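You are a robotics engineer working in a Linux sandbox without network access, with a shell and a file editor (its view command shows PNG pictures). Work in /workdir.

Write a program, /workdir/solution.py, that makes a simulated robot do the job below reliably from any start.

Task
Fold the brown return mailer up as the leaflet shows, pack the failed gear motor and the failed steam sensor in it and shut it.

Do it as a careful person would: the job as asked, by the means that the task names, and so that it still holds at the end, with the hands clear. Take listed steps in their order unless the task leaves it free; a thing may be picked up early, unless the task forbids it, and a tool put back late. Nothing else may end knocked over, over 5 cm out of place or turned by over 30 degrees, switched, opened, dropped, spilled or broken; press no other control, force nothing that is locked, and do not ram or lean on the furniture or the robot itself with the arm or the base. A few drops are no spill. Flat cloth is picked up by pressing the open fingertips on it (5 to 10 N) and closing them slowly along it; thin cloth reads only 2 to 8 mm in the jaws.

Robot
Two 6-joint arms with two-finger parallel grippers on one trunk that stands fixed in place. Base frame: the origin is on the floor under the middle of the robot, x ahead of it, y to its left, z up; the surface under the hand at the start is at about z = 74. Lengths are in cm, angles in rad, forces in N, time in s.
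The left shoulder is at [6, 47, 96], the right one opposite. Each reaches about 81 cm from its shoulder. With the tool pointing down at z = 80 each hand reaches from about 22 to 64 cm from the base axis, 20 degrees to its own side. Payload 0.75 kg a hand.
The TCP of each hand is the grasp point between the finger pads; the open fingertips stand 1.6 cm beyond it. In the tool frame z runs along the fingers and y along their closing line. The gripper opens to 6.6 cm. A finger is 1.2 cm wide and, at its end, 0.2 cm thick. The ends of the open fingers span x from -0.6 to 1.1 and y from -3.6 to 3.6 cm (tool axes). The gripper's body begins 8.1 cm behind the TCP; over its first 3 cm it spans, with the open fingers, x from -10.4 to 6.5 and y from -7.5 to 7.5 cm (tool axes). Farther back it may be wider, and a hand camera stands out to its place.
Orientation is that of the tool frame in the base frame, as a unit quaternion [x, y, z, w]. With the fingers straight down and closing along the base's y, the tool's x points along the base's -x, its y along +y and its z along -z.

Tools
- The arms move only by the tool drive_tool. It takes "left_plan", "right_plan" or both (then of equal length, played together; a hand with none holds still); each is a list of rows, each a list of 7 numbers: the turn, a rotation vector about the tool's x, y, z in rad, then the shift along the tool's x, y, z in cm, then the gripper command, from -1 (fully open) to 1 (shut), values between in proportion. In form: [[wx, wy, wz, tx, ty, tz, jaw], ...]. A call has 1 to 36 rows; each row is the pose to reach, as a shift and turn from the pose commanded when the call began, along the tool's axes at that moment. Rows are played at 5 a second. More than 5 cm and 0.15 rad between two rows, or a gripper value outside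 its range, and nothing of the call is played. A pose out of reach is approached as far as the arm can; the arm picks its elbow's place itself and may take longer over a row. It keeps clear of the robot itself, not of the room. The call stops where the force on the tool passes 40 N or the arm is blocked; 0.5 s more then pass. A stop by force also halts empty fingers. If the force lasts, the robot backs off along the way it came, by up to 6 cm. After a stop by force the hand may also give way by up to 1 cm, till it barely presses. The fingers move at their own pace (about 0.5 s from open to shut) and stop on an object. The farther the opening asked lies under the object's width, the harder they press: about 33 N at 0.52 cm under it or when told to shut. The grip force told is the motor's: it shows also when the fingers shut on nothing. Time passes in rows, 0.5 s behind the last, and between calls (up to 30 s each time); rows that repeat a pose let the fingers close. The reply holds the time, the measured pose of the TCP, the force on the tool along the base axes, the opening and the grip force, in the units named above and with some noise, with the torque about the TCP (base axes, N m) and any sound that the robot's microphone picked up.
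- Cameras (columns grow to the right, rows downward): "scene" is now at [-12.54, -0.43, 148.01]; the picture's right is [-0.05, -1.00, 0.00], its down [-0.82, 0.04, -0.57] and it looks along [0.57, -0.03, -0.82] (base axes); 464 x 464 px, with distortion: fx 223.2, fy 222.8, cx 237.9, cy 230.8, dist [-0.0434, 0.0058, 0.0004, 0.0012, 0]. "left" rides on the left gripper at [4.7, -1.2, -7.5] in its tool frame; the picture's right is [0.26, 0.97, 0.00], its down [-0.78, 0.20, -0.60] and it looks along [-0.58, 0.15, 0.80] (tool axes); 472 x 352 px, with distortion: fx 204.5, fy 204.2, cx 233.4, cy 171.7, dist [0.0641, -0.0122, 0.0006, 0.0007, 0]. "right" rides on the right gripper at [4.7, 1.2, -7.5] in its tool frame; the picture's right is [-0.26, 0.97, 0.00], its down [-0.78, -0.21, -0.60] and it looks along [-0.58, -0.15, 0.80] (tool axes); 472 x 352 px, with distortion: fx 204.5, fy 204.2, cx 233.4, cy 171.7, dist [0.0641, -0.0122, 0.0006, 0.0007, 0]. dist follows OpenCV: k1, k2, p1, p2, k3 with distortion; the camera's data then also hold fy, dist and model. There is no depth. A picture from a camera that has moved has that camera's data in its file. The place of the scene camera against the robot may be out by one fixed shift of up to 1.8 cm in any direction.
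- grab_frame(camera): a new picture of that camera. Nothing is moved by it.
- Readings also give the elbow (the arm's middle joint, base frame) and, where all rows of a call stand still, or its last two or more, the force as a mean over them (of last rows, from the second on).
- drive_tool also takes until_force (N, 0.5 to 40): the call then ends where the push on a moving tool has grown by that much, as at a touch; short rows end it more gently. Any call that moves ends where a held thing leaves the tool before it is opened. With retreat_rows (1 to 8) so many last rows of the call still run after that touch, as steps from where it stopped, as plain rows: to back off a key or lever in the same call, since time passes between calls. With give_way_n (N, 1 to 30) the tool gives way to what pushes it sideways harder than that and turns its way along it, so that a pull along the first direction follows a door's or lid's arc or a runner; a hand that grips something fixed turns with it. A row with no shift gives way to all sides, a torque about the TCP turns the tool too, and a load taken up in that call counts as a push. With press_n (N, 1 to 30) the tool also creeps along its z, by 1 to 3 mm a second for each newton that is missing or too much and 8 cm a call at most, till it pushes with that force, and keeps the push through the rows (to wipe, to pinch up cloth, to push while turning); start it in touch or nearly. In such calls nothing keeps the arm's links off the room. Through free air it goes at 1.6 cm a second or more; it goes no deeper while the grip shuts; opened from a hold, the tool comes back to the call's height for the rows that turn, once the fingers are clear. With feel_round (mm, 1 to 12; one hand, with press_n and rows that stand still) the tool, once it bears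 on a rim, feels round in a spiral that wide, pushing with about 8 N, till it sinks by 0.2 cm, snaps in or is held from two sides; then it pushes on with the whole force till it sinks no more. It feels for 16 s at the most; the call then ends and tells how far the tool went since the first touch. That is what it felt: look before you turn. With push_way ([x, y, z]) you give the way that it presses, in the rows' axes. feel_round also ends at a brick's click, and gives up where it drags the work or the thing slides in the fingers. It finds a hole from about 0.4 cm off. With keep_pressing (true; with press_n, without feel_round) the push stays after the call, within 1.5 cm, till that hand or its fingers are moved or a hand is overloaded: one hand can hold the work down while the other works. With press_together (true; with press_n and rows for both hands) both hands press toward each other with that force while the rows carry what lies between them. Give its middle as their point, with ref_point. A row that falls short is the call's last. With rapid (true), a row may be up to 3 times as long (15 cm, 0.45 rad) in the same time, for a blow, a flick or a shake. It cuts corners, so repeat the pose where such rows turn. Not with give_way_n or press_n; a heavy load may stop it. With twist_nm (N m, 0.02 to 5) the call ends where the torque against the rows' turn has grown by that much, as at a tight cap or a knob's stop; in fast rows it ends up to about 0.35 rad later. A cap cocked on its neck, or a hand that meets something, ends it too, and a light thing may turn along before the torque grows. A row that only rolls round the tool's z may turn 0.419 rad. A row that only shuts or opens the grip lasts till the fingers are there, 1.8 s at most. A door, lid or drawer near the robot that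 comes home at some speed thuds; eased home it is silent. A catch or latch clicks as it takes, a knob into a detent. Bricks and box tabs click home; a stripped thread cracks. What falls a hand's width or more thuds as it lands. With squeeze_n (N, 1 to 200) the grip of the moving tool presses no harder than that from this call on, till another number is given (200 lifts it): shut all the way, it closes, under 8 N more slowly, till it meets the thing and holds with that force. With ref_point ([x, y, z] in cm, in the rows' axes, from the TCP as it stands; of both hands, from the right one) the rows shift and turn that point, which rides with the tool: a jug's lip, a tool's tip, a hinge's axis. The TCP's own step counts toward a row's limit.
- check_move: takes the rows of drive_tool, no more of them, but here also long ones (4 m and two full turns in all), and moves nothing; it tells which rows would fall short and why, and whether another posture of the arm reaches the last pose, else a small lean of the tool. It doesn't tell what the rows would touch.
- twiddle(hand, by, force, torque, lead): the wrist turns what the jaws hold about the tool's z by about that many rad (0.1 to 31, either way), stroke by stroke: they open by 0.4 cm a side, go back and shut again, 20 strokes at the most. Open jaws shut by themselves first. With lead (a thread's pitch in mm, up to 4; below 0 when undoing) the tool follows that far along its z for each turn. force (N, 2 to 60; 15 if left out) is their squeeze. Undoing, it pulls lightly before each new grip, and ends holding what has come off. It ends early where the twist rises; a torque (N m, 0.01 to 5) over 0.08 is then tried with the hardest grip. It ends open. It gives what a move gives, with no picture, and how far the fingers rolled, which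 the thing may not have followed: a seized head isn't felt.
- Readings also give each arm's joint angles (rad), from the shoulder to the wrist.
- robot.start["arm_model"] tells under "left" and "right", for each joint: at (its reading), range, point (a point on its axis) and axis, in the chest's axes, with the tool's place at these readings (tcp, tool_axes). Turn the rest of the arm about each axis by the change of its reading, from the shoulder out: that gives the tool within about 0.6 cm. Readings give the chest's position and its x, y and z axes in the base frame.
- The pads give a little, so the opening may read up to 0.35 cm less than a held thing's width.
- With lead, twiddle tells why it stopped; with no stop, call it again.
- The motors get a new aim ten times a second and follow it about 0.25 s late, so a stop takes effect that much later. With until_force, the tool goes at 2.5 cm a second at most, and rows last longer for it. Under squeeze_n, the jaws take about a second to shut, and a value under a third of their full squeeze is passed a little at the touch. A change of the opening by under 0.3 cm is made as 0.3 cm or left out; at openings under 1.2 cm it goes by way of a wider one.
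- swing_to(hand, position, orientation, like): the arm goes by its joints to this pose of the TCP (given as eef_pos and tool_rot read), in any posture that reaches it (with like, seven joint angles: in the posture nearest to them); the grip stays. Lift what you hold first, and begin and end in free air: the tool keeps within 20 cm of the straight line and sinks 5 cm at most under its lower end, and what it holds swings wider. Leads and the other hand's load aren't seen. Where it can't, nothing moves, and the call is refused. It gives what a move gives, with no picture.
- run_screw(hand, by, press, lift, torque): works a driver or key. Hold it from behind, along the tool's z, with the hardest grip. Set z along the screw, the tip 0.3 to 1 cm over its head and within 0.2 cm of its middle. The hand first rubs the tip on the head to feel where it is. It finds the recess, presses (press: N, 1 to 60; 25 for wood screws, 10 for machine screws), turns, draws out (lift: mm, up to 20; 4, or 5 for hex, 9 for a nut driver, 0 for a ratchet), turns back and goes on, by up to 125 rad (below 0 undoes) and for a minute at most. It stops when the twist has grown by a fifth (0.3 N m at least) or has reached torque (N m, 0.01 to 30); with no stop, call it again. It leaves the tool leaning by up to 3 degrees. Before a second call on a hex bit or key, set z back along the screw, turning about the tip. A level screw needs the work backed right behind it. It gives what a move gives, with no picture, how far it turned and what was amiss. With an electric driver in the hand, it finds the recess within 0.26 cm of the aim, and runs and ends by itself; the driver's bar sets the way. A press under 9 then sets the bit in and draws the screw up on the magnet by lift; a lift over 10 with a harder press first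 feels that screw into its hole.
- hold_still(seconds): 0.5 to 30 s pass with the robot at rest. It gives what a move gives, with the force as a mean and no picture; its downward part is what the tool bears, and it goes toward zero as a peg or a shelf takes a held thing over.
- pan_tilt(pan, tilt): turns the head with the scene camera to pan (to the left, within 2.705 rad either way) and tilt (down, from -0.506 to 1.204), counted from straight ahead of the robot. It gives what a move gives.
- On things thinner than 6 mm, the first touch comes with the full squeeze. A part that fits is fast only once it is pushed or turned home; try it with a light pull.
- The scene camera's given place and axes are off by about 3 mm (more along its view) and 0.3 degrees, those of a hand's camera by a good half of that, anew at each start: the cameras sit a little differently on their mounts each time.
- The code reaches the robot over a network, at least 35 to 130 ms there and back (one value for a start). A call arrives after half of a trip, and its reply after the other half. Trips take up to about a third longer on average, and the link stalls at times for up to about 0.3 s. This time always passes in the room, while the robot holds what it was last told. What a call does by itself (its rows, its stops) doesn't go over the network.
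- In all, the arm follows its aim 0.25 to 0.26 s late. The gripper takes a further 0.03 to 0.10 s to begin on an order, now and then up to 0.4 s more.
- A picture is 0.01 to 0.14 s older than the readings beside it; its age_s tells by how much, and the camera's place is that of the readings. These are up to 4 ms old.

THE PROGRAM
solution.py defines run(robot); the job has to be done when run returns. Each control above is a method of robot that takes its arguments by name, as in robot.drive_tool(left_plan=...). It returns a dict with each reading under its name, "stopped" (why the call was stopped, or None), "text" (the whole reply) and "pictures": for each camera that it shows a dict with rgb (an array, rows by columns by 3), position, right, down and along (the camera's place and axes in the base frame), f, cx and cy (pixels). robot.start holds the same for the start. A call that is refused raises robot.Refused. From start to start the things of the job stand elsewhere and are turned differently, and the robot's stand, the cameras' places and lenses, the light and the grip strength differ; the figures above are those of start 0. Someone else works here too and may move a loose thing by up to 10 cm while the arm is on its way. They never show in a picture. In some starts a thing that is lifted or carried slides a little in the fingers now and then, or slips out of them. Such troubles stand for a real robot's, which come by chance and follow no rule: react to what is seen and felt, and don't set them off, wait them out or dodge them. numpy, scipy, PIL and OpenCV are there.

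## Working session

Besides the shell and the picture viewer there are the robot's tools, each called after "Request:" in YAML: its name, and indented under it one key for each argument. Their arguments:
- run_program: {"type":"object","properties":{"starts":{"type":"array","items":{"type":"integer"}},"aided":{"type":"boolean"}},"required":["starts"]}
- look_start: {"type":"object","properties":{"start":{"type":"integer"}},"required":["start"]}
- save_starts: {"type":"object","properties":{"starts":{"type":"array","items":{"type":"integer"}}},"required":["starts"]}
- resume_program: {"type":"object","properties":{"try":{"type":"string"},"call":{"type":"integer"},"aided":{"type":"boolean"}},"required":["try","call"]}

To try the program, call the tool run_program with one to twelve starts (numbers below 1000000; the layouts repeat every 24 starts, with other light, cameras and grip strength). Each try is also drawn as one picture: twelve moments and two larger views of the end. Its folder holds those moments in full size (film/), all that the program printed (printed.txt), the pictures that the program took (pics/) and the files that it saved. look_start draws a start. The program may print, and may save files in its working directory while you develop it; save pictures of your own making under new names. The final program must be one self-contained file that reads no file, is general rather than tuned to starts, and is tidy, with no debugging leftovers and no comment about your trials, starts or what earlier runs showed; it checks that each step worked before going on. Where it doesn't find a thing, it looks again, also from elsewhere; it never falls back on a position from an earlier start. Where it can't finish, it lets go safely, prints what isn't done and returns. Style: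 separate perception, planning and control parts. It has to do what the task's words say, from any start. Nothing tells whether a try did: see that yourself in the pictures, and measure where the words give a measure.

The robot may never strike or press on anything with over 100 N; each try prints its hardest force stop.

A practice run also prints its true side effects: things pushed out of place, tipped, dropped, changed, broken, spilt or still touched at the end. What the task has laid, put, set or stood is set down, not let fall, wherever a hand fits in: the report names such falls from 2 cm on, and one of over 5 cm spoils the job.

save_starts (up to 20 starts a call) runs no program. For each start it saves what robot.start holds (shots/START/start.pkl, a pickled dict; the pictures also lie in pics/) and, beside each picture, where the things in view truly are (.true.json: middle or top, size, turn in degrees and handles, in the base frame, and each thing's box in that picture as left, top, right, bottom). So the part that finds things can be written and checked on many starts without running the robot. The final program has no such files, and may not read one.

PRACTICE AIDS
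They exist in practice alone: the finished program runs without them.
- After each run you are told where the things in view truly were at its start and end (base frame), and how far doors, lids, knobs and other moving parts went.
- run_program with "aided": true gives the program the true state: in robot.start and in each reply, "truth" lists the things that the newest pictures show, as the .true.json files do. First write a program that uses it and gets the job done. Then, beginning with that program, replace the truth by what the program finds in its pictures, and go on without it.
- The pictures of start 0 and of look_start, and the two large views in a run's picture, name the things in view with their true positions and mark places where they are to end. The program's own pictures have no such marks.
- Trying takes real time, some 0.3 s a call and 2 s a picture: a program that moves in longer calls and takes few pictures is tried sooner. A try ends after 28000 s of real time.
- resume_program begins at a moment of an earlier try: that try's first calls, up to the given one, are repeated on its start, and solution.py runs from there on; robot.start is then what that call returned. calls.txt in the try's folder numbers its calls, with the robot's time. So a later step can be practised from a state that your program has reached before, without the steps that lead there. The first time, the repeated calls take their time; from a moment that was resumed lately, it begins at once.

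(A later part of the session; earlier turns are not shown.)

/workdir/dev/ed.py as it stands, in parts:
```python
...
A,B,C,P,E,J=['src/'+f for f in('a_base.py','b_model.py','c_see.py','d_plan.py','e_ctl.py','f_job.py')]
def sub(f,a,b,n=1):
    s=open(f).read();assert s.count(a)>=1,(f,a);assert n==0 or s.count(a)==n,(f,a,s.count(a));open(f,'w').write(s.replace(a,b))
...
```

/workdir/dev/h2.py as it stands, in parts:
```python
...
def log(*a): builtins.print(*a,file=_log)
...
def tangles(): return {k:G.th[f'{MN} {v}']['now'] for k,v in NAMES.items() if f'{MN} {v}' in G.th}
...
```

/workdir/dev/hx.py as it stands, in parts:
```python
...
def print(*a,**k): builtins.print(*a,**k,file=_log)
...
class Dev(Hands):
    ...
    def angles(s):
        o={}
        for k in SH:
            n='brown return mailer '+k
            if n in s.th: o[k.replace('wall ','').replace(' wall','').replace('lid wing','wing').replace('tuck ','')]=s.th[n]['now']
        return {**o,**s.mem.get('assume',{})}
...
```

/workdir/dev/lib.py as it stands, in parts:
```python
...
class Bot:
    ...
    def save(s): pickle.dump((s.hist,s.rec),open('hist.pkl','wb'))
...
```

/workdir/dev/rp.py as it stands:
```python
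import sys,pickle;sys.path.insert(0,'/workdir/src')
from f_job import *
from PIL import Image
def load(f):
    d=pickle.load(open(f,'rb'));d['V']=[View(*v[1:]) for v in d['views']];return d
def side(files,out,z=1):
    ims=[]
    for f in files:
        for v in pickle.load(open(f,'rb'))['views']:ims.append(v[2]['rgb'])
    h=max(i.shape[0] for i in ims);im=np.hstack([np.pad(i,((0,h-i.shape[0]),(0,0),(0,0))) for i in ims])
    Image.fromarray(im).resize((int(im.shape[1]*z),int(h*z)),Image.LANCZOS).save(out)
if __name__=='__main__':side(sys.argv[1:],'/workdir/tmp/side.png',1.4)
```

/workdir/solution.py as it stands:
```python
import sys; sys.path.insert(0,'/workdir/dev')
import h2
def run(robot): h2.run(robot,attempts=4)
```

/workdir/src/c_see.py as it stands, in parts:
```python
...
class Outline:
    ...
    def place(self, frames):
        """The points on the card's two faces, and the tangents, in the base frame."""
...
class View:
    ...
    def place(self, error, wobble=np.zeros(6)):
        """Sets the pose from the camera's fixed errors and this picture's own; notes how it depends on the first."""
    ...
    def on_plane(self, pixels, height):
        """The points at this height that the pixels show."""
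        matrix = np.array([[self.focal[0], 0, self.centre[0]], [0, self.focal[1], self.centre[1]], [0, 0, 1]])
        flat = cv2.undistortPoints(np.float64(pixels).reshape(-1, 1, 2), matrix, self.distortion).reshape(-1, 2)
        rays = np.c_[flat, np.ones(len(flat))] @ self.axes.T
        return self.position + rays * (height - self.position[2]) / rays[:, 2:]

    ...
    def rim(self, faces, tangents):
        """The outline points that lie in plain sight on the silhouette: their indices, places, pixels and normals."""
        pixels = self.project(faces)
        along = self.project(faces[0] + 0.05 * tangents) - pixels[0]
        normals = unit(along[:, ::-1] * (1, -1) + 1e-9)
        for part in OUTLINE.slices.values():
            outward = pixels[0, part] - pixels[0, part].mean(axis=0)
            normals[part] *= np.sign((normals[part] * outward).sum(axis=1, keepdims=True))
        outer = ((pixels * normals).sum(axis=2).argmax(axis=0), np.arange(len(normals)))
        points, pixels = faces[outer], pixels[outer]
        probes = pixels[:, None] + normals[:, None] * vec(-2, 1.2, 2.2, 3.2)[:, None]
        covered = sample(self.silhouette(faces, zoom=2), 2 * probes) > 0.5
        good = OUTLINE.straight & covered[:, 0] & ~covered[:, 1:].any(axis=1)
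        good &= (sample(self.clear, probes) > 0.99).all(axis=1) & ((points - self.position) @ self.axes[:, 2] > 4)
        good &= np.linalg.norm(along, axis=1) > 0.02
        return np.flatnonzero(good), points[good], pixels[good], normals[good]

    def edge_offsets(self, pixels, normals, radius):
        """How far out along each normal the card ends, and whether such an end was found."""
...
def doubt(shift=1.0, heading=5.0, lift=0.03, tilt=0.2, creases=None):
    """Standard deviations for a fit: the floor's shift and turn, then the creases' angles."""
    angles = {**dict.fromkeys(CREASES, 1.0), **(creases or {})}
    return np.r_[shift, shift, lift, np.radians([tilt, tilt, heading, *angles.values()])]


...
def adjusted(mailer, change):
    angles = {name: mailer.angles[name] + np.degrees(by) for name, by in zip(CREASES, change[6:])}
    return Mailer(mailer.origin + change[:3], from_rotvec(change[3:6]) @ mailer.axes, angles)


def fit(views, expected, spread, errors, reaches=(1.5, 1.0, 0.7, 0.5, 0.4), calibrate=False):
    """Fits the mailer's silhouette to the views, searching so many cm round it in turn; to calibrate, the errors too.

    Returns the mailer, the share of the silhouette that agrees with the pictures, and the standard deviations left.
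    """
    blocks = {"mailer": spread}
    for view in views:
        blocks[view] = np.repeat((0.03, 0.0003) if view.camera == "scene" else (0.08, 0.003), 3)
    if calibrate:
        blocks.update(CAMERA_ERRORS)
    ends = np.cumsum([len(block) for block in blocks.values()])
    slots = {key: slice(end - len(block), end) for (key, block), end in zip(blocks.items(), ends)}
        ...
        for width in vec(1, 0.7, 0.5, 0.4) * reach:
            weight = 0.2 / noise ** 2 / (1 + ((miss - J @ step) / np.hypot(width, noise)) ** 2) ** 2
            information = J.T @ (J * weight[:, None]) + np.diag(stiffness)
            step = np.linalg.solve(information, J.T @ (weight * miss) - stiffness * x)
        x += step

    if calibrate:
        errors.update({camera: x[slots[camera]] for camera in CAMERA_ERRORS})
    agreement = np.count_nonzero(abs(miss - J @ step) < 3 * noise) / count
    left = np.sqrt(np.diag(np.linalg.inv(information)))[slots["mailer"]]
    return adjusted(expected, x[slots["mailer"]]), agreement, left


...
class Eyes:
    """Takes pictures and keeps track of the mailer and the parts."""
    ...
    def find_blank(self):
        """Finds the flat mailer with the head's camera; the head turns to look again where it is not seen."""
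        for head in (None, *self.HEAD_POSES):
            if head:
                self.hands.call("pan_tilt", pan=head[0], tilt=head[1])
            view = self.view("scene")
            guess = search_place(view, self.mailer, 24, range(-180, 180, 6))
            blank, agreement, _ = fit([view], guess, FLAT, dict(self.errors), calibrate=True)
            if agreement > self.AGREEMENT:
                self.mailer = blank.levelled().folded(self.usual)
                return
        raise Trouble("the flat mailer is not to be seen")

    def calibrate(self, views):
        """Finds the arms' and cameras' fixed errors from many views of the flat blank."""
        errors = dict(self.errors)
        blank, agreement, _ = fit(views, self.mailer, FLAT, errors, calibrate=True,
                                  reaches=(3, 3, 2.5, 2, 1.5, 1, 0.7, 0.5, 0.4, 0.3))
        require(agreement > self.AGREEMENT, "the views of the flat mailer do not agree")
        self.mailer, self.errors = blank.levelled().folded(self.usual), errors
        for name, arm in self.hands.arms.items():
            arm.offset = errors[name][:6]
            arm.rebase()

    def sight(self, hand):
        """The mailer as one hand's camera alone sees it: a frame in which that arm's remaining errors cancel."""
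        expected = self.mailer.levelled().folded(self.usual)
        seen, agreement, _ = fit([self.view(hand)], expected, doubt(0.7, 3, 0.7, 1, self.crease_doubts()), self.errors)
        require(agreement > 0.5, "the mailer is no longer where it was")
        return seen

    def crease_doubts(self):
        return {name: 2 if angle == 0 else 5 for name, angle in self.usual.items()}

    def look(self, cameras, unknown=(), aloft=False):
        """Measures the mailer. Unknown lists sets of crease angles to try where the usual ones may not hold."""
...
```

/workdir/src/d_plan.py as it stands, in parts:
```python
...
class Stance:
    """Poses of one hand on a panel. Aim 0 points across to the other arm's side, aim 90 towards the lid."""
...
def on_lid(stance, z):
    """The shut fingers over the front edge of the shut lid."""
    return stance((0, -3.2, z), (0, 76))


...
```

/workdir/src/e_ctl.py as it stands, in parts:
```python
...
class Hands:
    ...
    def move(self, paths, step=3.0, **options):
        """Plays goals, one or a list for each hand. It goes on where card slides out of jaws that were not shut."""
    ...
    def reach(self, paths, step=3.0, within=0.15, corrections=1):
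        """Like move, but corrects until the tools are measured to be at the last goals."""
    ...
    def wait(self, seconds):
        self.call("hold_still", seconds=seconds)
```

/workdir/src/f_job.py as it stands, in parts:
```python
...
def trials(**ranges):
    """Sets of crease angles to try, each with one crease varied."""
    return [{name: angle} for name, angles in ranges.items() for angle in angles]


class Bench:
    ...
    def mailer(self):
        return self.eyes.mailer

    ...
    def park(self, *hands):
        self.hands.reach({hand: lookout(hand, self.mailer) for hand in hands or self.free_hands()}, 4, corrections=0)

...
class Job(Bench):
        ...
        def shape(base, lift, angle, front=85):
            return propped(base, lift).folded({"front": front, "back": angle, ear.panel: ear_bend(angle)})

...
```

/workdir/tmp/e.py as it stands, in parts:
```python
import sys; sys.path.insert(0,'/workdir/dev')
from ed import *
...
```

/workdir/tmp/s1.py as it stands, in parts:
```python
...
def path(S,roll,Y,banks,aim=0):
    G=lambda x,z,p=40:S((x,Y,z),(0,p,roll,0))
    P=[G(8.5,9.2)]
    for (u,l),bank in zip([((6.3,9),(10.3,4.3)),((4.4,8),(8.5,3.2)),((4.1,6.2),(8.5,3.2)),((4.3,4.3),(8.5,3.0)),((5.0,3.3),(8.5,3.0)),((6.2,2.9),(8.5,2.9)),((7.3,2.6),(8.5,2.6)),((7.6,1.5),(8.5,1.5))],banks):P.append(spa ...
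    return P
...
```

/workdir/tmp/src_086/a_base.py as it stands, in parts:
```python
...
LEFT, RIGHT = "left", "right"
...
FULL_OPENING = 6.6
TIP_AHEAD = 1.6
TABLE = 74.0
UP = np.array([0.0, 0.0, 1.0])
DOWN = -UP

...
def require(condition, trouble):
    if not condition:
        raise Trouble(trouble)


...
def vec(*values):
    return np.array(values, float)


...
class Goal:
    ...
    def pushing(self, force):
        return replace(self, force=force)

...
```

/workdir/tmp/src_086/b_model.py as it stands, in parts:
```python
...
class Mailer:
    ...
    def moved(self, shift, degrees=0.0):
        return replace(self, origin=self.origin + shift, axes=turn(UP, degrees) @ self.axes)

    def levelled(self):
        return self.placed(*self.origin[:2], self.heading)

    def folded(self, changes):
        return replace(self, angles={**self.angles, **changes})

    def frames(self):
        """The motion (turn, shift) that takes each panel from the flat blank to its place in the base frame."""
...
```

```bash
cd /workdir; awk '/=== 14 /,/END/' runs/087_start46/log.txt | cut -c1-230; echo;  awk '/=== 15 /,/END/' runs/087_start41/log.txt | cut -c1-230
```

```text
=== 14 fold the wings (resume call 343) t=449
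[346] LOOK take:50<hold_by_wing:424 lr 0.2s ag[0.98] d[-0.06  0.02  0.11] 0.1 rbe=81/89 
[347] 452s reach take:51<hold_by_wing:424 | l [11.7 4.9 12.9] e[0. 0. -0.2] F[2 -5 3] w3.5 |
[349] 454s reach take:52<hold_by_wing:424 | l [4.5 4.8 10.9] e[0.1 -0.1 -0.4] F[-3 6 -4] w3.5 |
[350] 455s move close_on:42<take:53 | l [4.5 4.8 10.9] e[0.1 -0.1 -0.4] F[-3 5 0] w0.2 | box[34.8, 0.7, 74.2] -2 t0 motor[35.0, 3.0, 75.3] -94 t0 sensor[34.9, -2.5, 75.2] 178 t0
[352] 457s reach carry:67<hold_by_wing:425 | l [4.6 4.6 11.3] e[-0.1 -0. 0.1] F[-4 6 -5] w0.2 | box[35.3, 0.5, 74.4] -2 t2 L=-3 motor[35.3, 2.8, 75.5] -95 t2 sensor[35.3, -2.7, 75.5] 178 t2
[353] 458s move bear:71<carry:68 | l [4.5 4.9 10.9] e[0.2 -0.2 -0.3] F[-2 1 4] w0.2 | box[34.9, 0.8, 74.1] -1 t0 L=-0 motor[35.0, 3.1, 75.2] -94 t0 sensor[35.1, -2.4, 75.2] 179 t0
[355] LOOK sweep:256<hold_by_wing:426 r 0.1s ag[0.98] d[0.   0.03 0.09] 0.2  
[357] 462s reach sweep:257<hold_by_wing:426 | r [10.6 10.3 10.8] e[0. 0. -0.3] F[0 3 0] w6.59 |
[358] 466s move sweep:258<hold_by_wing:426 | r [5.1 5. 11. ] e[0.4 0.5 -0.2] F[8 -7 4] w0.48 | box[35.1, 1.0, 74.2] -1 t1 rw=172 motor[35.2, 3.3, 75.3] -93 t1 sensor[35.3, -2.2, 75.3] 180 t1
[359] 467s move hold_by_wing:429<fold_wings:434 | r [5.1 5. 11. ] e[0.4 0.5 -0.2] F[5 -2 14] w0.46 |
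[360] 468s move release:79<hold_by_wing:430 | l [4.5 5. 10.9] e[0.5 0.1 -0.3] F[2 0 -7] w0.2 |
[361] 469s move withdraw:94<release:85 | l [4.1 4.9 11.1] e[-0.4 -0.2 0.2] F[1 1 -3] w3.0 | box[35.1, 1.1, 74.2] -1 t1 motor[35.3, 3.3, 75.3] -93 t1 sensor[35.3, -2.2, 75.3] 179 t1
[362] 471s move withdraw:98<release:85 | l [16.5 5. 14.3] e[-0.2 -0.1 0.3] F[-3 6 -6] w3.0 | motor[35.3, 3.4, 75.3] -93 t1 sensor[35.3, -2.1, 75.3] 179 t1
[363] 473s reach park:35<withdraw:101 | l [17.6 -0.5 18. ] e[-0.1 -0.2 0. ] F[-1 -1 -6] w6.59 | box[35.2, 1.1, 74.2] -1 t1
[365] LOOK sweep:256<fold_wings:435 l 0.1s ag[0.99] d[-0.1  -0.02  0.01] 0.3  
[366] 476s reach sweep:257<fold_wings:435 | l [10.5 10. 11.1] e[-0.1 -0.1 0. ] F[3 -6 4] w6.59 | motor[35.3, 3.4, 75.3] -94 t1
[367] 481s move sweep:258<fold_wings:435 | l [5.1 4.9 11.5] e[0.6 0.6 0.2] F[8 -7 6] w0.5 | box[35.5, 1.3, 74.2] -3 t1 lw=172 motor[35.6, 3.5, 75.3] -95 t1 sensor[35.5, -2.0, 75.3] 178 t1
[368] 484s wait fold_wings:436 | box[35.5, 1.2, 74.2] -3 t1 sensor[35.5, -2.0, 75.3] 177 t1
[369] 486s move fold_wings:437 | l [11.5 2. 13.3] e[0.1 -0. 0. ] F[-3 5 -5] w6.08 | box[35.4, 1.3, 74.2] -2 t0 lw=97 motor[35.5, 3.5, 75.3] -94 t0 sensor[35.5, -2.0, 75.2] 178 t0
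[370] 488s reach park:35<fold_wings:439 | l [17.8 -0.8 18. ] e[0.1 -0.1 -0. ] F[-1 -1 -4] w6.37 | motor[35.5, 3.6, 75.3] -94 t0 sensor[35.5, -1.9, 75.2] 178 t0
=== 15 shut the lid (resume call 370) t=488
[372] LOOK fold_flap:445<shut_lid:498 l 0.1s ag[0.98] d[-0.05 -0.04  0.01] -0.4 rbe=82/89 
[374] 492s reach fold_flap:451<shut_lid:498 | l [-0. 10.1 18.5] e[0.1 -0.1 -0.6] F[-6 10 1] w6.37 |
[375] 496s move fold_flap:458<shut_lid:498 | l [0.5 4.1 12.7] e[0.6 0.4 -1.1] F[-3 1 5] w4.45 | r [5.1 4.4 10.9] e[0.1 0.3 -0.3] F[0 1 13] w0.49 | box[35.6, 1.3, 74.1] -1 t0 B=91 L=3 T=140 motor[35.7, 3.6, 75.2] -93 t0 sensor[35.8
[376] 498s move fold_flap:459<shut_lid:498 | l [0.2 3.3 12.7] e[0.5 0.2 -0.7] F[6 -7 2] w3.09 | r [5.2 4.5 10.9] e[-0. 0.3 -0.4] F[-1 2 6] w0.48 | box[35.4, 1.4, 74.1] 0 t0 L=1 T=136 motor[35.5, 3.7, 75.2] -92 t0 sensor[35.6, -1.8
[377] 499s move release:79<fold_flap:460 | r [5.2 4.5 10.9] e[-0. 0.3 -0.4] F[-1 4 0] w0.48 |
[378] 501s move release:82<fold_flap:460 | r [11.9 2. 12.9] e[0.2 0.1 -0.5] F[-4 5 -5] w5.92 | T=134 rw=154
[379] 503s reach park:35<release:83 | r [18. -0.9 18.1] e[-0.1 -0.1 0.1] F[-1 2 -6] w6.52 |
[381] LOOK fold_flap:461<shut_lid:498 r 0.1s ag[0.94, 0.98] d[-0.03  0.2   0.1 ] 0.2 rw=103/154 
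[382] 505s move lower_lid:470<shut_lid:499 | l [0.2 1.4 12.1] e[0.3 0. -0.7] F[-9 8 2] w3.23 | box[35.4, 1.7, 74.1] 0 t0 L=16 T=131 rw=151 motor[35.3, 4.0, 75.2] -92 t0 sensor[35.5, -1.5, 75.2] -179 t0
[383] 506s move lower_lid:470<shut_lid:499 | l [0.2 -0.2 10.9] e[0.4 0. -0.8] F[-10 7 1] w3.25 | box[35.4, 1.8, 74.1] 0 t0 L=32 motor[35.2, 4.2, 75.2] -92 t0 sensor[35.4, -1.4, 75.2] -179 t0
[384] 508s move lower_lid:470<shut_lid:499 | l [0.1 -1.3 9.4] e[0.5 0.2 -0.7] F[0 1 5] w3.23 | box[35.3, 2.0, 74.1] 1 t0 L=47 motor[35.1, 4.4, 75.2] -91 t0 sensor[35.4, -1.1, 75.2] -179 t0
[385] 509s move lower_lid:470<shut_lid:499 | l [0.1 -2.2 7.8] e[0.5 -0.2 -0.8] F[1 0 7] w3.22 | L=64 T=126 rw=143
[386] 510s move lower_lid:470<shut_lid:499 | l [0.1 -2.7 6.7] e[0.5 -0.4 -0.8] F[0 -2 7] w3.63 | L=75 T=115 rw=104 sensor[35.4, -1.2, 75.2] -179 t0
[387] 511s move lower_lid:470<shut_lid:499 | l [-0. -2.3 6.8] e[0.4 0.1 0.2] F[9 -6 21] w4.12 | F=91
[388] 513s move lower_lid:474<shut_lid:499 | l [-0.1 -1.6 6.9] e[-0.1 0.4 0.1] F[6 0 1] w6.57 | box[33.7, 1.8, 74.2] 5 t1 F=88 L=61 T=109 motor[33.2, 4.2, 75.3] -86 t1 sensor[34.0, -1.3, 75.3] -174 t1
[389] 514s move lower_lid:474<shut_lid:499 | l [-0.3 -1.6 6. ] e[-0.3 0.7 0.3] F[10 -2 12] w6.48 | box[33.7, 1.8, 74.1] 5 t0 B=89 L=91 T=88 motor[33.2, 4.2, 75.2] -86 t0 sensor[33.9, -1.4, 75.2] -174 t0
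[390] 516s move lower_lid:474<shut_lid:499 | l [0.2 -2. 8.7] e[0.2 0. -1. ] F[0 0 -4] w6.59 | box[33.5, 1.8, 74.1] 5 t0 L=80 T=97 motor[33.0, 4.3, 75.2] -86 t0 sensor[33.8, -1.3, 75.2] -175 t0
[391] 518s reach park:35<lower_lid:476 | l [17.6 3.5 18. ] e[-0. 0.1 -0. ] F[-4 7 -2] w6.59 | r [18.4 0.2 17.7] e[0.1 -0.1 -0.3] F[1 -5 1] w6.52 |
[394] LOOK lid_angle:492<shut_lid:500 lr 0.2s ag[1.0, 1.0] d[-0.07  0.19  0.09] -0.2 T=92/97 lfe=85/89 lbe=83/89 lw=91/96 rw=99/103 
[396] 522s reach press_lid:481<shut_lid:501 | l [0.3 -3.3 8.3] e[0.1 -0. -0.2] F[1 0 3] w0.0 |
[397] 524s move press_lid:483<shut_lid:501 | l [0.3 -3.3 6. ] e[0.1 -0.1 -0.2] F[-2 0 6] w0.0 | L=92 T=88
[398] 525s move press_lid:487<shut_lid:501 | l [0.3 -3.2 9.6] e[0.1 0. -0.4] F[0 0 -5] w0.0 | B=91 L=81 T=97
[399] 527s reach park:35<press_lid:488 | l [18. 0.3 18.7] e[-0.2 0.3 0.7] F[-5 5 0] w6.59 | r [17.9 0. 18. ] e[0. 0.2 0. ] F[2 -6 -1] w6.52 |
[402] LOOK lid_angle:492<shut_lid:502 lr 0.2s ag[1.0, 1.0] d[-0.11  0.08  0.14] -0.2 T=87/97 lbe=82/89 lw=91/96 rw=99/103 
## ALL DONE (resume call 402) t=527
END box[33.5, 1.8, 74.1] 5 t0 F=89 B=91 L=81 T=97 lfe=89 lbe=89 lw=96 lo=90 lt=82 li=97 rfe=89 rbe=89 rw=103 ro=90 rt=80 ri=99 motor[33.0, 4.3, 75.2] -86 t0 sensor[33.8, -1.3, 75.2] -175 t0

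=== 15 shut the lid (resume call 412) t=552
[414] LOOK fold_flap:445<shut_lid:498 l 0.1s ag[0.99] d[0.08 0.09 0.04] -0.9 lbe=80/89 rfe=78/89 
[416] 556s reach fold_flap:451<shut_lid:498 | l [0.2 10.4 19.1] e[0.1 0.1 -0. ] F[-11 14 1] w6.44 | box[36.9, 0.3, 74.2] -2 t1 sensor[36.6, -3.0, 75.2] 179 t1
[417] 560s move fold_flap:458<shut_lid:498 | l [0.5 4.5 13.8] e[0.5 0.6 0.1] F[-1 0 5] w4.41 | r [4.9 5. 11.5] e[0.1 0.6 0.2] F[6 -1 15] w0.51 | box[37.0, 0.3, 74.3] -1 t1 L=2 T=128 motor[37.2, 2.4, 75.4] 52 t1 sensor[36.7, -2.9, 
[418] 561s move fold_flap:459<shut_lid:498 | l [0.6 3.8 14. ] e[0.5 0.6 0.6] F[6 -6 1] w3.16 | r [4.9 5. 11.5] e[0.1 0.6 0.2] F[7 -6 11] w0.51 | box[37.0, 0.3, 74.2] -1 t1 T=122 motor[37.2, 2.4, 75.3] 52 t1
[419] 562s move release:79<fold_flap:460 | r [4.9 5. 11.5] e[0. 0.6 0.2] F[6 -5 5] w0.51 | box[37.0, 0.4, 74.2] -1 t1 motor[37.3, 2.5, 75.3] 52 t1 sensor[36.7, -2.8, 75.3] 179 t1
[420] 565s move release:82<fold_flap:460 | r [11.5 2.8 13.3] e[-0.1 0.2 0. ] F[-3 5 -6] w6.04 | box[37.1, 0.4, 74.1] -2 t0 rw=132 motor[37.4, 2.4, 75.2] 51 t0 sensor[36.8, -2.9, 75.2] 178 t0
[421] 567s reach park:35<release:83 | r [18.2 -0.4 18. ] e[0.1 -0.2 0. ] F[0 0 -5] w6.36 | box[37.2, 0.4, 74.1] -2 t0 T=120
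[423] LOOK fold_flap:461<shut_lid:498 r 0.1s ag[0.92, 0.97] d[-0.03  0.21  0.06] -0.4 lfe=83/89 lbe=82/89 lw=100/97 rbe=77/89 rw=104/131 ro=85/90 
[424] 568s move lower_lid:470<shut_lid:499 | l [0.4 1.6 13.4] e[0.1 0. 0.6] F[-6 6 4] w3.16 | box[37.2, 0.3, 74.1] -2 t0 L=13
[425] 570s move lower_lid:470<shut_lid:499 | l [0.4 -0.2 12.2] e[0.1 -0.1 0.5] F[-6 4 4] w3.16 | L=29
[426] 572s move lower_lid:470<shut_lid:499 | l [0.3 -1.5 10.9] e[0. -0.1 0.6] F[-1 1 4] w3.16 | L=42
[427] 573s move lower_lid:470<shut_lid:499 | l [0.3 -2.4 9.1] e[-0.1 -0.4 0.3] F[-1 -2 7] w3.16 | L=58 T=118 rw=123
[428] 574s move lower_lid:470<shut_lid:499 | l [0.2 -2.7 7.9] e[-0.1 -0.4 0.2] F[-1 -2 5] w3.55 | L=67 T=112 rw=103
[429] 576s move lower_lid:470<shut_lid:499 | l [0.2 -2.5 7.2] e[-0.1 -0.1 0.5] F[-1 -1 10] w4.13 | L=71 motor[37.5, 2.4, 75.2] 51 t0 sensor[36.9, -2.9, 75.2] 178 t0
[430] 577s move lower_lid:474<shut_lid:499 | l [0.2 -1.7 7.4] e[0.3 0.7 0.2] F[0 2 -2] w6.55 | box[35.7, 0.8, 74.2] -2 t1 L=63 T=107 motor[35.7, 2.9, 75.3] 52 t1 sensor[35.3, -2.4, 75.3] 178 t1
[431] 579s move lower_lid:474<shut_lid:499 | l [-0.2 -2.1 6.1] e[-0.1 0.3 0.5] F[7 -5 4] w6.59 | box[35.6, 0.8, 74.1] -1 t0 L=91 T=88 motor[35.6, 2.9, 75.2] 52 t0 sensor[35.2, -2.5, 75.2] 179 t0
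[432] 581s move lower_lid:474<shut_lid:499 | l [0.3 -2.2 9.4] e[0.3 0.3 -0.3] F[0 0 -5] w6.59 |
[433] 583s reach park:35<lower_lid:476 | l [17.8 2. 18.3] e[-0. -0. 0.3] F[-4 7 -2] w6.59 | r [18.2 1. 17.6] e[0. -0.1 -0.4] F[4 -5 0] w6.36 |
[436] LOOK lid_angle:492<shut_lid:500 lr 0.2s ag[0.98, 1.0] d[-0.1   0.09  0.11] -0.2 L=84/91 T=82/89 lfe=82/89 lbe=81/89 lw=92/97 rbe=80/89 
[438] 586s reach press_lid:481<shut_lid:501 | l [0.4 -3.1 8.1] e[0.3 0.2 -0.4] F[-6 5 -1] w0.0 |
[439] 588s move press_lid:483<shut_lid:501 | l [0.4 -3.2 6.1] e[0.3 0.1 -0.1] F[3 -3 10] w0.0 |
[440] 590s move press_lid:487<shut_lid:501 | l [0.5 -3.1 9.4] e[0.4 0.2 -0.6] F[-1 0 -5] w0.0 |
[441] 592s reach park:35<press_lid:488 | l [17.9 -0. 18.5] e[-0.1 -0. 0.4] F[-3 5 -1] w6.55 | r [18. -0.3 18. ] e[0.1 -0.1 -0. ] F[-5 5 -1] w6.36 |
[444] LOOK lid_angle:492<shut_lid:502 lr 0.2s ag[0.99, 0.99] d[-0.11  0.11  0.11] -0.2 L=84/92 T=83/89 lfe=83/89 lbe=81/89 lw=92/97 rw=100/103 
## ALL DONE (resume call 444) t=592
END box[35.6, 0.8, 74.1] -1 t0 F=89 B=91 L=92 T=89 lfe=89 lbe=89 lw=97 lo=90 lt=81 li=98 rfe=89 rbe=89 rw=103 ro=90 rt=81 ri=98 motor[35.6, 2.9, 75.2] 52 t0 sensor[35.2, -2.5, 75.2] 179 t0
```

```bash
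cd /workdir; cat > dev/ov.py <<'X'
import sys;sys.path.insert(0,'/workdir/dev')
from rp import *
def draw(v,m,z=2):
    im=cv2.resize(v.rgb,None,fx=z,fy=z,interpolation=cv2.INTER_CUBIC)
    faces,t=OUTLINE.place(m.frames());i,p,px,n=v.rim(faces,t)
    if len(i):
        off,found=v.edge_offsets(px,n,5)
        for q,f in zip(px,found):cv2.circle(im,tuple(int(round(c)) for c in (q+.5)*z-.5),1,(0,255,0) if f else (255,0,0),-1)
    c=cv2.resize(np.uint8((v.card+1)*127),None,fx=z,fy=z,interpolation=cv2.INTER_NEAREST)
    return np.hstack([im,np.dstack([c]*3)])
if __name__=='__main__':
    ims=[]
    for f in sys.argv[1:]:
        d=load(f)
        for v,raw in zip(d['V'],d['views']):
            v.rgb=raw[2]['rgb']
            m=d['out'] or d['mailer'].levelled().folded(d['usual'])
            ims.append(draw(v,m,1.5))
    w=max(i.shape[1] for i in ims)
    Image.fromarray(np.vstack([np.pad(i,((0,0),(0,w-i.shape[1]),(0,0))) for i in ims])).save('/workdir/tmp/side.png')
X
python dev/ov.py runs/087_start43/sight_081.pkl runs/087_start44/sight_077.pkl; tail -30 dev/x.py; ls runs/087_start46/snap*
```

```text
    press=lambda *path,**o:hands.press(hand,DOWN,N,path=path,keep_pressing=True,**o)
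    hands.reach({hand:[pose(-2,12),pose(-2,4)]},corrections=0);truepose(job,hand,B,'above')
    hands.descend(hand,pose(-2,0.55),(1.8,0.8));truepose(job,hand,B,'hover')
    press(*[pose(0)]*7);truepose(job,hand,B,'press')
    for _ in range(3):
        uneven=step-stance.tip(arm,AFT)[2]+stance.tip(arm,FORE)[2]
        if abs(uneven)<0.03:break
        press(pose(0),*[pose(-np.degrees(uneven/FULL_OPENING))]*2)
    truepose(job,hand,B,'even')
    press(pose(0),*[pose(0).opened(5.85)]*3,squeeze_n=sq);truepose(job,hand,B,'squeezed')
    for a,b in((0,4),(4,10),(10,18),(18,26),(26,34),(34,40),(40,46)):
        press(*[pose(t,opening=arm.width).opened(5.85) for t in np.linspace(a,b,4)],squeeze_n=sq2);truepose(job,hand,B,f'tilt{b}')
        if b>=10 and tangles()['front']<3:break
    hands.move({hand:arm.goal.shifted(0.3*UP)});loose=arm.goal.opened(FULL_OPENING)
    hands.move({hand:[loose.shifted(0.5*UP),loose.shifted(3*UP).backed(1)]},step=1,squeeze_n=200);job.park(hand)
    if tangles()['front']>4:break

def jam(job):
    import pickle,h2
    job.eyes.mailer=pickle.load(open('/workdir/runs/080_start2/look_289.pkl','rb'))['out']
    H=job.hands;job.pinch=lid_pinch(RIGHT)
    for h in SIDE:H[h].opening=H[h].width if h==LEFT else 0;H[h].relax()
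    job.rest=H[RIGHT].goal;H[RIGHT].goal=job.rest.pushing(10*DOWN);H[RIGHT].rebase()
    st=Stance(LEFT,job.mailer.levelled())
    def shut(p): return st((8,-1.1,3),(0,p,-90,19),0)
    job.work(LEFT,[shut(90)]*3,squeeze_n=200)
    for p in(84,78,90,96,84,78,90):
        job.work(LEFT,[shut(p)])
    along=shut(90).R[:,2]
    job.work(LEFT,shut(90).shifted(.5*along).pushing(20*along),step=.15)
runs/087_start46/snap_00.pkl
runs/087_start46/snap_01.pkl
runs/087_start46/snap_02.pkl
runs/087_start46/snap_03.pkl
runs/087_start46/snap_04.pkl
runs/087_start46/snap_05.pkl
runs/087_start46/snap_06.pkl
runs/087_start46/snap_07.pkl
runs/087_start46/snap_08.pkl
runs/087_start46/snap_09.pkl
runs/087_start46/snap_10.pkl
runs/087_start46/snap_11.pkl
runs/087_start46/snap_12.pkl
runs/087_start46/snap_13.pkl
runs/087_start46/snap_14.pkl
runs/087_start46/snap_15.pkl
runs/087_start46/snap_99.pkl
```

View /workdir/tmp/side.png

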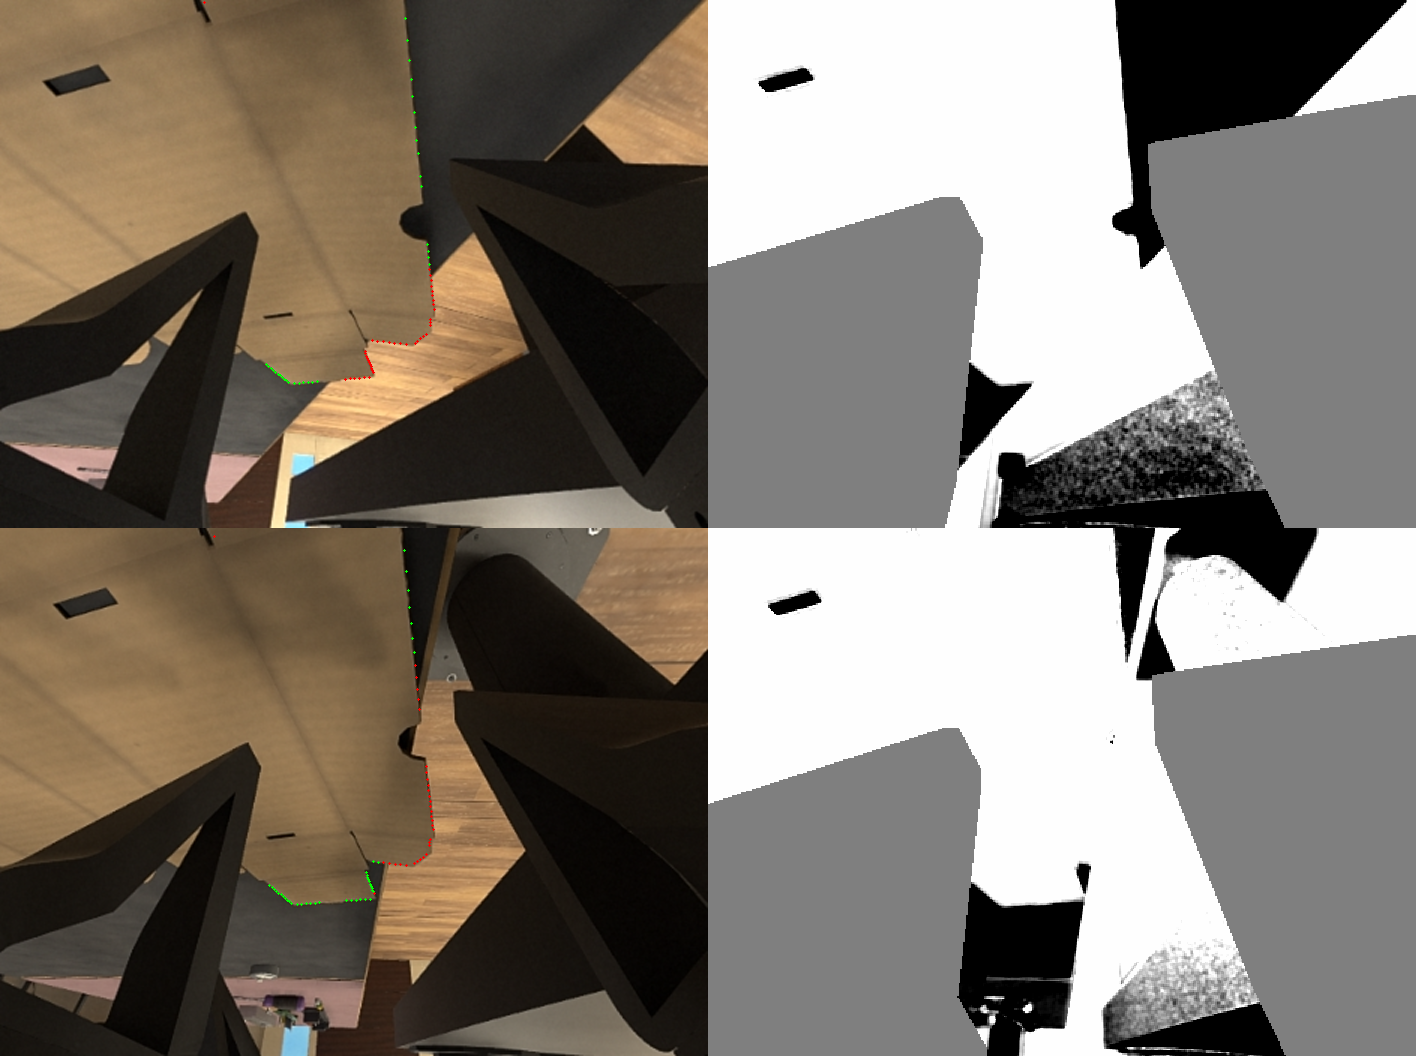

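```bash
cd /workdir; cat > tmp/e.py <<'X'
import sys;sys.path.insert(0,'/workdir/dev')
from rp import *
d=load('runs/087_start43/sight_081.pkl');v=d['V'][0]
print(v.on_plane(np.array([(700,5),(590,120),(440,262),(230,490)])/1.5,74))
d=load('runs/087_start44/sight_077.pkl');v=d['V'][0]
print(v.on_plane(np.array([(445,5),(420,180),(380,350),(362,490)])/1.5,74))
X
python tmp/e.py; cat dev/ed.py; grep -h "ag\[" runs/08[67]_start*/log.txt | grep LOOK | sed 's/.*LOOK \([a-z_]*\).*ag\[\(.*\)\] .*/\1 \2/' | sed 's/\].*//' | awk '{print $1,$NF}' | sort -k2 -n | head -30
```

```text
[[ 24.44436991 -17.48343349  74.        ]
 [ 24.30084141 -14.19138896  74.        ]
 [ 24.71229871  -5.50511852  74.        ]
 [ 24.13475498 127.5928882   74.        ]]
[[ 24.8661455  -22.41484127  74.        ]
 [ 24.51538383 -16.4176682   74.        ]
 [ 25.02940722   1.60336404  74.        ]
 [ 23.40430549 127.7914941   74.        ]]
import os;os.chdir('/workdir')
A,B,C,P,E,J=['src/'+f for f in('a_base.py','b_model.py','c_see.py','d_plan.py','e_ctl.py','f_job.py')]
def sub(f,a,b,n=1):
    s=open(f).read();assert s.count(a)>=1,(f,a);assert n==0 or s.count(a)==n,(f,a,s.count(a));open(f,'w').write(s.replace(a,b))
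def cut(f,a,b,new):
    s=open(f).read();assert s.count(a)==1,(a,s.count(a));i=s.index(a);j=s.index(b,i) if b else len(s);open(f,'w').write(s[:i]+new+s[j:])
sweep 0.75
sweep 0.76
take 0.76
check_walls 0.77
take 0.77
check_walls 0.78
fold_front_wall 0.78
check_walls 0.79
fold_front_wall 0.79
fold_front_wall 0.79
fold_front_wall 0.79
take 0.79
fold_back_wall 0.8
fold_back_wall 0.8
fold_back_wall 0.8
fold_back_wall 0.8
fold_front_wall 0.8
fold_front_wall 0.8
fold_back_wall 0.81
fold_back_wall 0.81
fold_front_wall 0.81
fold_front_wall 0.81
check_walls 0.82
fold_back_wall 0.82
raise_side_wall 0.82
check_walls 0.83
fold_front_wall 0.83
fold_front_wall 0.83
fold_front_wall 0.83
sweep 0.83
```

```bash
cd /workdir; cat > tmp/e.py <<'X'
import sys;sys.path.insert(0,'/workdir/dev')
from ed import *
sub(A,"TABLE = 74.0\n","TABLE = 74.0\nTABLE_FRONT = 25.0\n")
sub(C,"""        good &= np.linalg.norm(along, axis=1) > 0.02
""","""        good &= np.linalg.norm(along, axis=1) > 0.02
        behind = self.on_plane(probes[:, -1], TABLE)
        good &= (behind[:, 0] > TABLE_FRONT) | ((behind - self.position) @ self.axes[:, 2] < 0)
""")
sub(C,'''        """The outline points that lie in plain sight on the silhouette: their indices, places, pixels and normals."""
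''','''        """The outline points that lie in plain sight on the silhouette: their indices, places, pixels and normals.

        Points seen against the wooden floor in front of the table are left out, since it has the card's colour.
        """
''')
sub(C,"Returns the mailer, the share of the silhouette that agrees with the pictures, and the standard deviations left.","Returns the mailer, and the share of its silhouette that agrees with the pictures.")
sub(C,"""    agreement = np.count_nonzero(abs(miss - J @ step) < 3 * noise) / count
    left = np.sqrt(np.diag(np.linalg.inv(information)))[slots["mailer"]]
    return adjusted(expected, x[slots["mailer"]]), agreement, left
""","""    return adjusted(expected, x[slots["mailer"]]), np.count_nonzero(abs(miss - J @ step) < 3 * noise) / count
""")
sub(C,"agreement, _ = fit(","agreement = fit(",0)
sub(C,"""                                  reaches=(3, 3,""","""                               reaches=(3, 3,""")
X
python tmp/e.py
cat > dev/resight.py <<'X'
import sys,glob;sys.path.insert(0,'/workdir/dev')
from rp import *
class H: arms={}
for f in sorted(sum((glob.glob(a) for a in sys.argv[1:]),[])):
    d=load(f);E=Eyes(H);E.mailer,E.usual,E.errors=d['mailer'],d['usual'],d['errors']
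    ex=E.mailer.levelled().folded(E.usual)
    m,ag=fit(d['V'],ex,doubt(0.7,3,0.7,1,E.crease_doubts()),E.errors)
    t=d['th']['brown return mailer'];c=vec(*t['centre'])+d['off']-(0,0,.15)
    wrong=[fit(d['V'],ex.moved(vec(*s,0)),doubt(0.7,3,0.7,1,E.crease_doubts()),E.errors) for s in((3,0),(0,3),(-3,0),(0,-3),(0,8),(0,-8),(6,6))]
    print(f[5:],round(ag,2),(m.axes.T@(m.origin-c)).round(2),[round(a,2) for w,a in wrong if np.linalg.norm(w.origin-m.origin)>1])
X
python dev/resight.py 'runs/087_start4[1-4]/sight*' 'runs/086_start3*/sight*'
```

```text
086_start30/sight_066.pkl 0.78 [-0.22 -0.01  0.01] [np.float64(0.25), np.float64(0.03), np.float64(0.07)]
086_start30/sight_080.pkl 0.96 [-0.22  0.   -0.08] [np.float64(0.11), np.float64(0.91), np.float64(0.55), np.float64(0.98), np.float64(0.37), np.float64(0.06), np.float64(0.32)]
086_start31/sight_077.pkl 0.92 [-0.1  -0.13  0.03] [np.float64(0.4), np.float64(0.1), np.float64(0.0), np.float64(0.07)]
086_start31/sight_095.pkl 0.97 [ 0.02  0.01 -0.19] [np.float64(0.1), np.float64(0.67), np.float64(0.33), np.float64(0.49), np.float64(0.15), np.float64(0.3), np.float64(0.0)]
086_start35/sight_068.pkl 0.92 [ 0.03 -0.25 -0.09] [np.float64(0.14), np.float64(0.95), np.float64(0.09), np.float64(0.0), np.float64(0.03)]
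086_start35/sight_082.pkl 0.97 [0.06 0.01 0.08] [np.float64(0.1), np.float64(0.77), np.float64(0.64), np.float64(0.49), np.float64(0.0), np.float64(0.35), np.float64(0.0)]
086_start37/sight_055.pkl 0.81 [-0.09  0.02 -0.08] [np.float64(0.17), np.float64(0.88), np.float64(0.15), np.float64(0.0), np.float64(0.09), np.float64(0.0)]
086_start37/sight_069.pkl 0.96 [-0.04 -0.05 -0.04] [np.float64(0.08), np.float64(0.72), np.float64(0.31), np.float64(0.68), np.float64(0.33), np.float64(0.0), np.float64(0.24)]
087_start41/sight_070.pkl 0.9 [-0.03  0.02  0.12] [np.float64(0.5), np.float64(0.8), np.float64(0.29), np.float64(0.62), np.float64(0.0), np.float64(0.14), np.float64(0.26)]
087_start41/sight_084.pkl 0.94 [-0.02  0.05  0.02] [np.float64(0.11), np.float64(0.5), np.float64(0.27), np.float64(0.64), np.float64(0.0), np.float64(0.03), np.float64(0.59)]
087_start42/sight_067.pkl 0.76 [ 0.01 -0.11 -0.14] [np.float64(0.04), np.float64(0.2), np.float64(0.03)]
087_start42/sight_081.pkl 0.89 [-0.12  0.05 -0.16] [np.float64(0.07), np.float64(0.34), np.float64(0.31), np.float64(0.67), np.float64(0.25), np.float64(0.22), np.float64(0.16)]
087_start43/sight_067.pkl 0.83 [-0.05  0.07 -0.09] [np.float64(0.05), np.float64(0.17), np.float64(0.02)]
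087_start43/sight_081.pkl 0.94 [-0.06  0.   -0.05] [np.float64(0.05), np.float64(0.51), np.float64(0.19), np.float64(0.8), np.float64(0.3), np.float64(0.14), np.float64(0.21)]
087_start43/sight_092.pkl 0.97 [-0.08 -0.03 -0.04] [np.float64(0.07), np.float64(0.49), np.float64(0.38), np.float64(0.8), np.float64(0.31), np.float64(0.15), np.float64(0.18)]
087_start43/sight_103.pkl 0.94 [-0.06 -0.03 -0.07] [np.float64(0.05), np.float64(0.5), np.float64(0.23), np.float64(0.77), np.float64(0.3), np.float64(0.15), np.float64(0.1)]
087_start43/sight_114.pkl 0.94 [-0.04  0.01 -0.07] [np.float64(0.07), np.float64(0.5), np.float64(0.41), np.float64(0.84), np.float64(0.29), np.float64(0.15), np.float64(0.18)]
087_start44/sight_063.pkl 0.83 [-0.32 -0.02 -0.03] [np.float64(0.25), np.float64(0.04), np.float64(0.07)]
087_start44/sight_077.pkl 0.93 [-0.46 -0.05 -0.2 ] [np.float64(0.12), np.float64(0.81), np.float64(0.95), np.float64(0.36), np.float64(0.03), np.float64(0.3)]
```

```bash
cd /workdir; ls runs/087_start46 | grep -v pkl; grep -h "## " runs/08[67]_start*/log.txt | grep -v "ALL DONE" | cut -c1-150 | sort | uniq -c | sort -rn | head -30; python - <<'X'
import glob,re,numpy as np
for f in sorted(glob.glob('/workdir/runs/08[67]_start*/log.txt')):
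    last={};step=0
    for l in open(f):
        if l.startswith('==='):step=int(l.split()[1])
        for n,a in re.findall(r'(box|motor|sensor)\[([^\]]*)\]',l):
            p=np.array(eval(a))
            if n in last and np.linalg.norm(p-last[n])>2.5 and step<=3 and not re.search('put_aside|set_down|carry|overfold',l):print(f[14:25],n,last[n],p,l[:70].strip())
            last[n]=p
X
```

```text
calls.txt
film
film.png
log.txt
pics
printed.txt
solution.py
     12 ## Could not roll the left side wall in: stopped in row 4 (left hand): the force on the tool passed its limit at 40 N (the readings are from after the
     10 ## Could not roll the left side wall in: stopped in row 3 (left hand): the force on the tool passed its limit at 40 N (the readings are from after the
      6 ## Not done from roll the left side wall in
      5 ## Could not roll the left side wall in: stopped in row 2 (left hand): the force on the tool passed its limit at 40 N (the readings are from after the
      4 ## Could not fold the front wall up: the mailer is no longer where it was.
      2 ## Could not move the steam sensor out of the way: the steam sensor is not in the jaws.
      1 ## Not done from shut the lid
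      1 ## Not done from fold the front wall up
      1 ## Could not shut the lid: the left hand cannot reach [48.4  1.8 96.5].
      1 ## Could not shut the lid: the left hand cannot reach [48.2  1.3 96.5].
      1 ## Could not shut the lid: stopped in row 3 (left hand): the held thing left the tool; the commanded pose is now the measured one.
      1 ## Could not roll the left side wall in: the left side wall did not come up.
      1 ## Could not roll the left side wall in: stopped in row 4 (left hand): the force on the tool passed its limit at 43 N (the readings are from after the
      1 ## Could not pack the gear motor: stopped in row 5 (left hand): the held thing left the tool; the commanded pose is now the measured one.
      1 ## Could not move the gear motor out of the way: the gear motor is no longer where it was.
      1 ## Could not move the gear motor out of the way: stopped in row 6 (left hand): the held thing left the tool; the commanded pose is now the measured on
      1 ## Could not fold the front wall up: stopped in row 6 (left hand): the force on the tool passed its limit at 40 N (the readings are from after the sto
      1 ## Could not fold the back wall up: stopped in row 8 (right hand): the force on the tool passed its limit at 40 N (the readings are from after the sto
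      1 ## Could not draw back: the right hand cannot reach [ 40.6 -24.3  90.7].
      1 ## Could not draw back: the right hand cannot reach [ 40.5 -24.3  96.5].
      1 ## Could not draw back: the right hand cannot reach [ 40.1 -24.9 103.1].
      1 ## Could not draw back: the right hand cannot reach [ 39.6 -25.2 109.6].
086_start27 sensor [ 46.6 -24.3  74.9] [ 52.3 -28.7  74.9] [37] 35s reach pick:372<make_room:406 | r [17.8 21.7 0.4] e[0.2 -0. -0
086_start31 motor [38.6 28.4 74.9] [33.5 28.  74.9] [31] 29s reach pick:364<make_room:406 | l [26.2 -13.5 4.5] e[0.2 -0.1
087_start38 sensor [ 39.9 -28.6  74.9] [ 45.2 -33.2  74.9] [53] 55s reach pick:362<make_room:396 | r [25.9 -6.1 0.6] e[0.1 -0.1 0
```

```bash
cd /workdir; cat > tmp/e.py <<'X'
import sys;sys.path.insert(0,'/workdir/dev')
from ed import *
sub(C,"""        require(agreement > 0.5, "the mailer is no longer where it was")
""","""        require(agreement > self.AGREEMENT and np.linalg.norm(seen.origin - expected.origin) < 1.2,
                "the mailer is no longer where it was")
""")
X
python tmp/e.py; head -8 dev/x.py; cat >> dev/x.py <<'X'

def lidtest(job):
    H=job.hands
    def side():
        for pose in(((18,0,5.5),(0,45)),):
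            H.reach({RIGHT:Stance(RIGHT,job.mailer.levelled())(*pose,FULL_OPENING)},corrections=0)
            m=job.look([RIGHT],unknown=trials(lid=range(92,60,-4)));log('lid',m.angles['lid'],m.angles['back'],tangles()['lid'])
    side()
    st=Stance(LEFT,job.mailer.levelled())
    for N,T in((7,1),(7,10),(14,10),(14,30)):
        H.reach({LEFT:[on_lid(st,12),on_lid(st,8.5)]})
        H.move({LEFT:on_lid(st,5.8).pushing(N*DOWN)},step=.3);H.wait(T)
        H.move({LEFT:on_lid(st,10)},step=1);H.wait(2)
        job.park(LEFT);side()
X
dev/xs 087_start46 99 x.lidtest; sed -i 's/stop=99,/stop=0,/' solution.py; cat solution.py
```

```text
from h2 import *
def truepose(job,hand,B,tag=''):
    v=job.eyes.view(hand);F=tangles().get('front',0)
    m,ag,left=c_see.fit([v],B.folded({'front':F}),doubt(0.7,3,0.7,3,dict(dict.fromkeys(CREASES,0.1),front=2)),job.eyes.errors,reaches=(1,0.7,0.5,0.4,0.3))
    A=job.hands[hand];g=A.pose();R=B.axes@m.axes.T;t=replace(g,p=B.origin+R@(g.p-m.origin),R=R@g.R)
    S=Stance(hand,B);T=lambda g,f:S.local(g.p+S.tip_offset(g.R,A.width,f))[1:]
    log(f'   TP {tag} ag{ag:.2f} sd{left[2]:.2f},{np.degrees(left[3:5])} read in{T(g,AFT)} out{T(g,FORE)} | seen in{T(t,AFT)} out{T(t,FORE)} w{A.width} F={F}')
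def lift(job,variants=((0.23,10,10,16),(0.23,10,5,16),(0.33,10,5,16),(0.40,12,5,16))):
import sys; sys.path.insert(0,'/workdir/dev')
import h2,x
def run(robot): h2.run(robot,resume=('087_start46',99),stop=0,then=x.lidtest)
```

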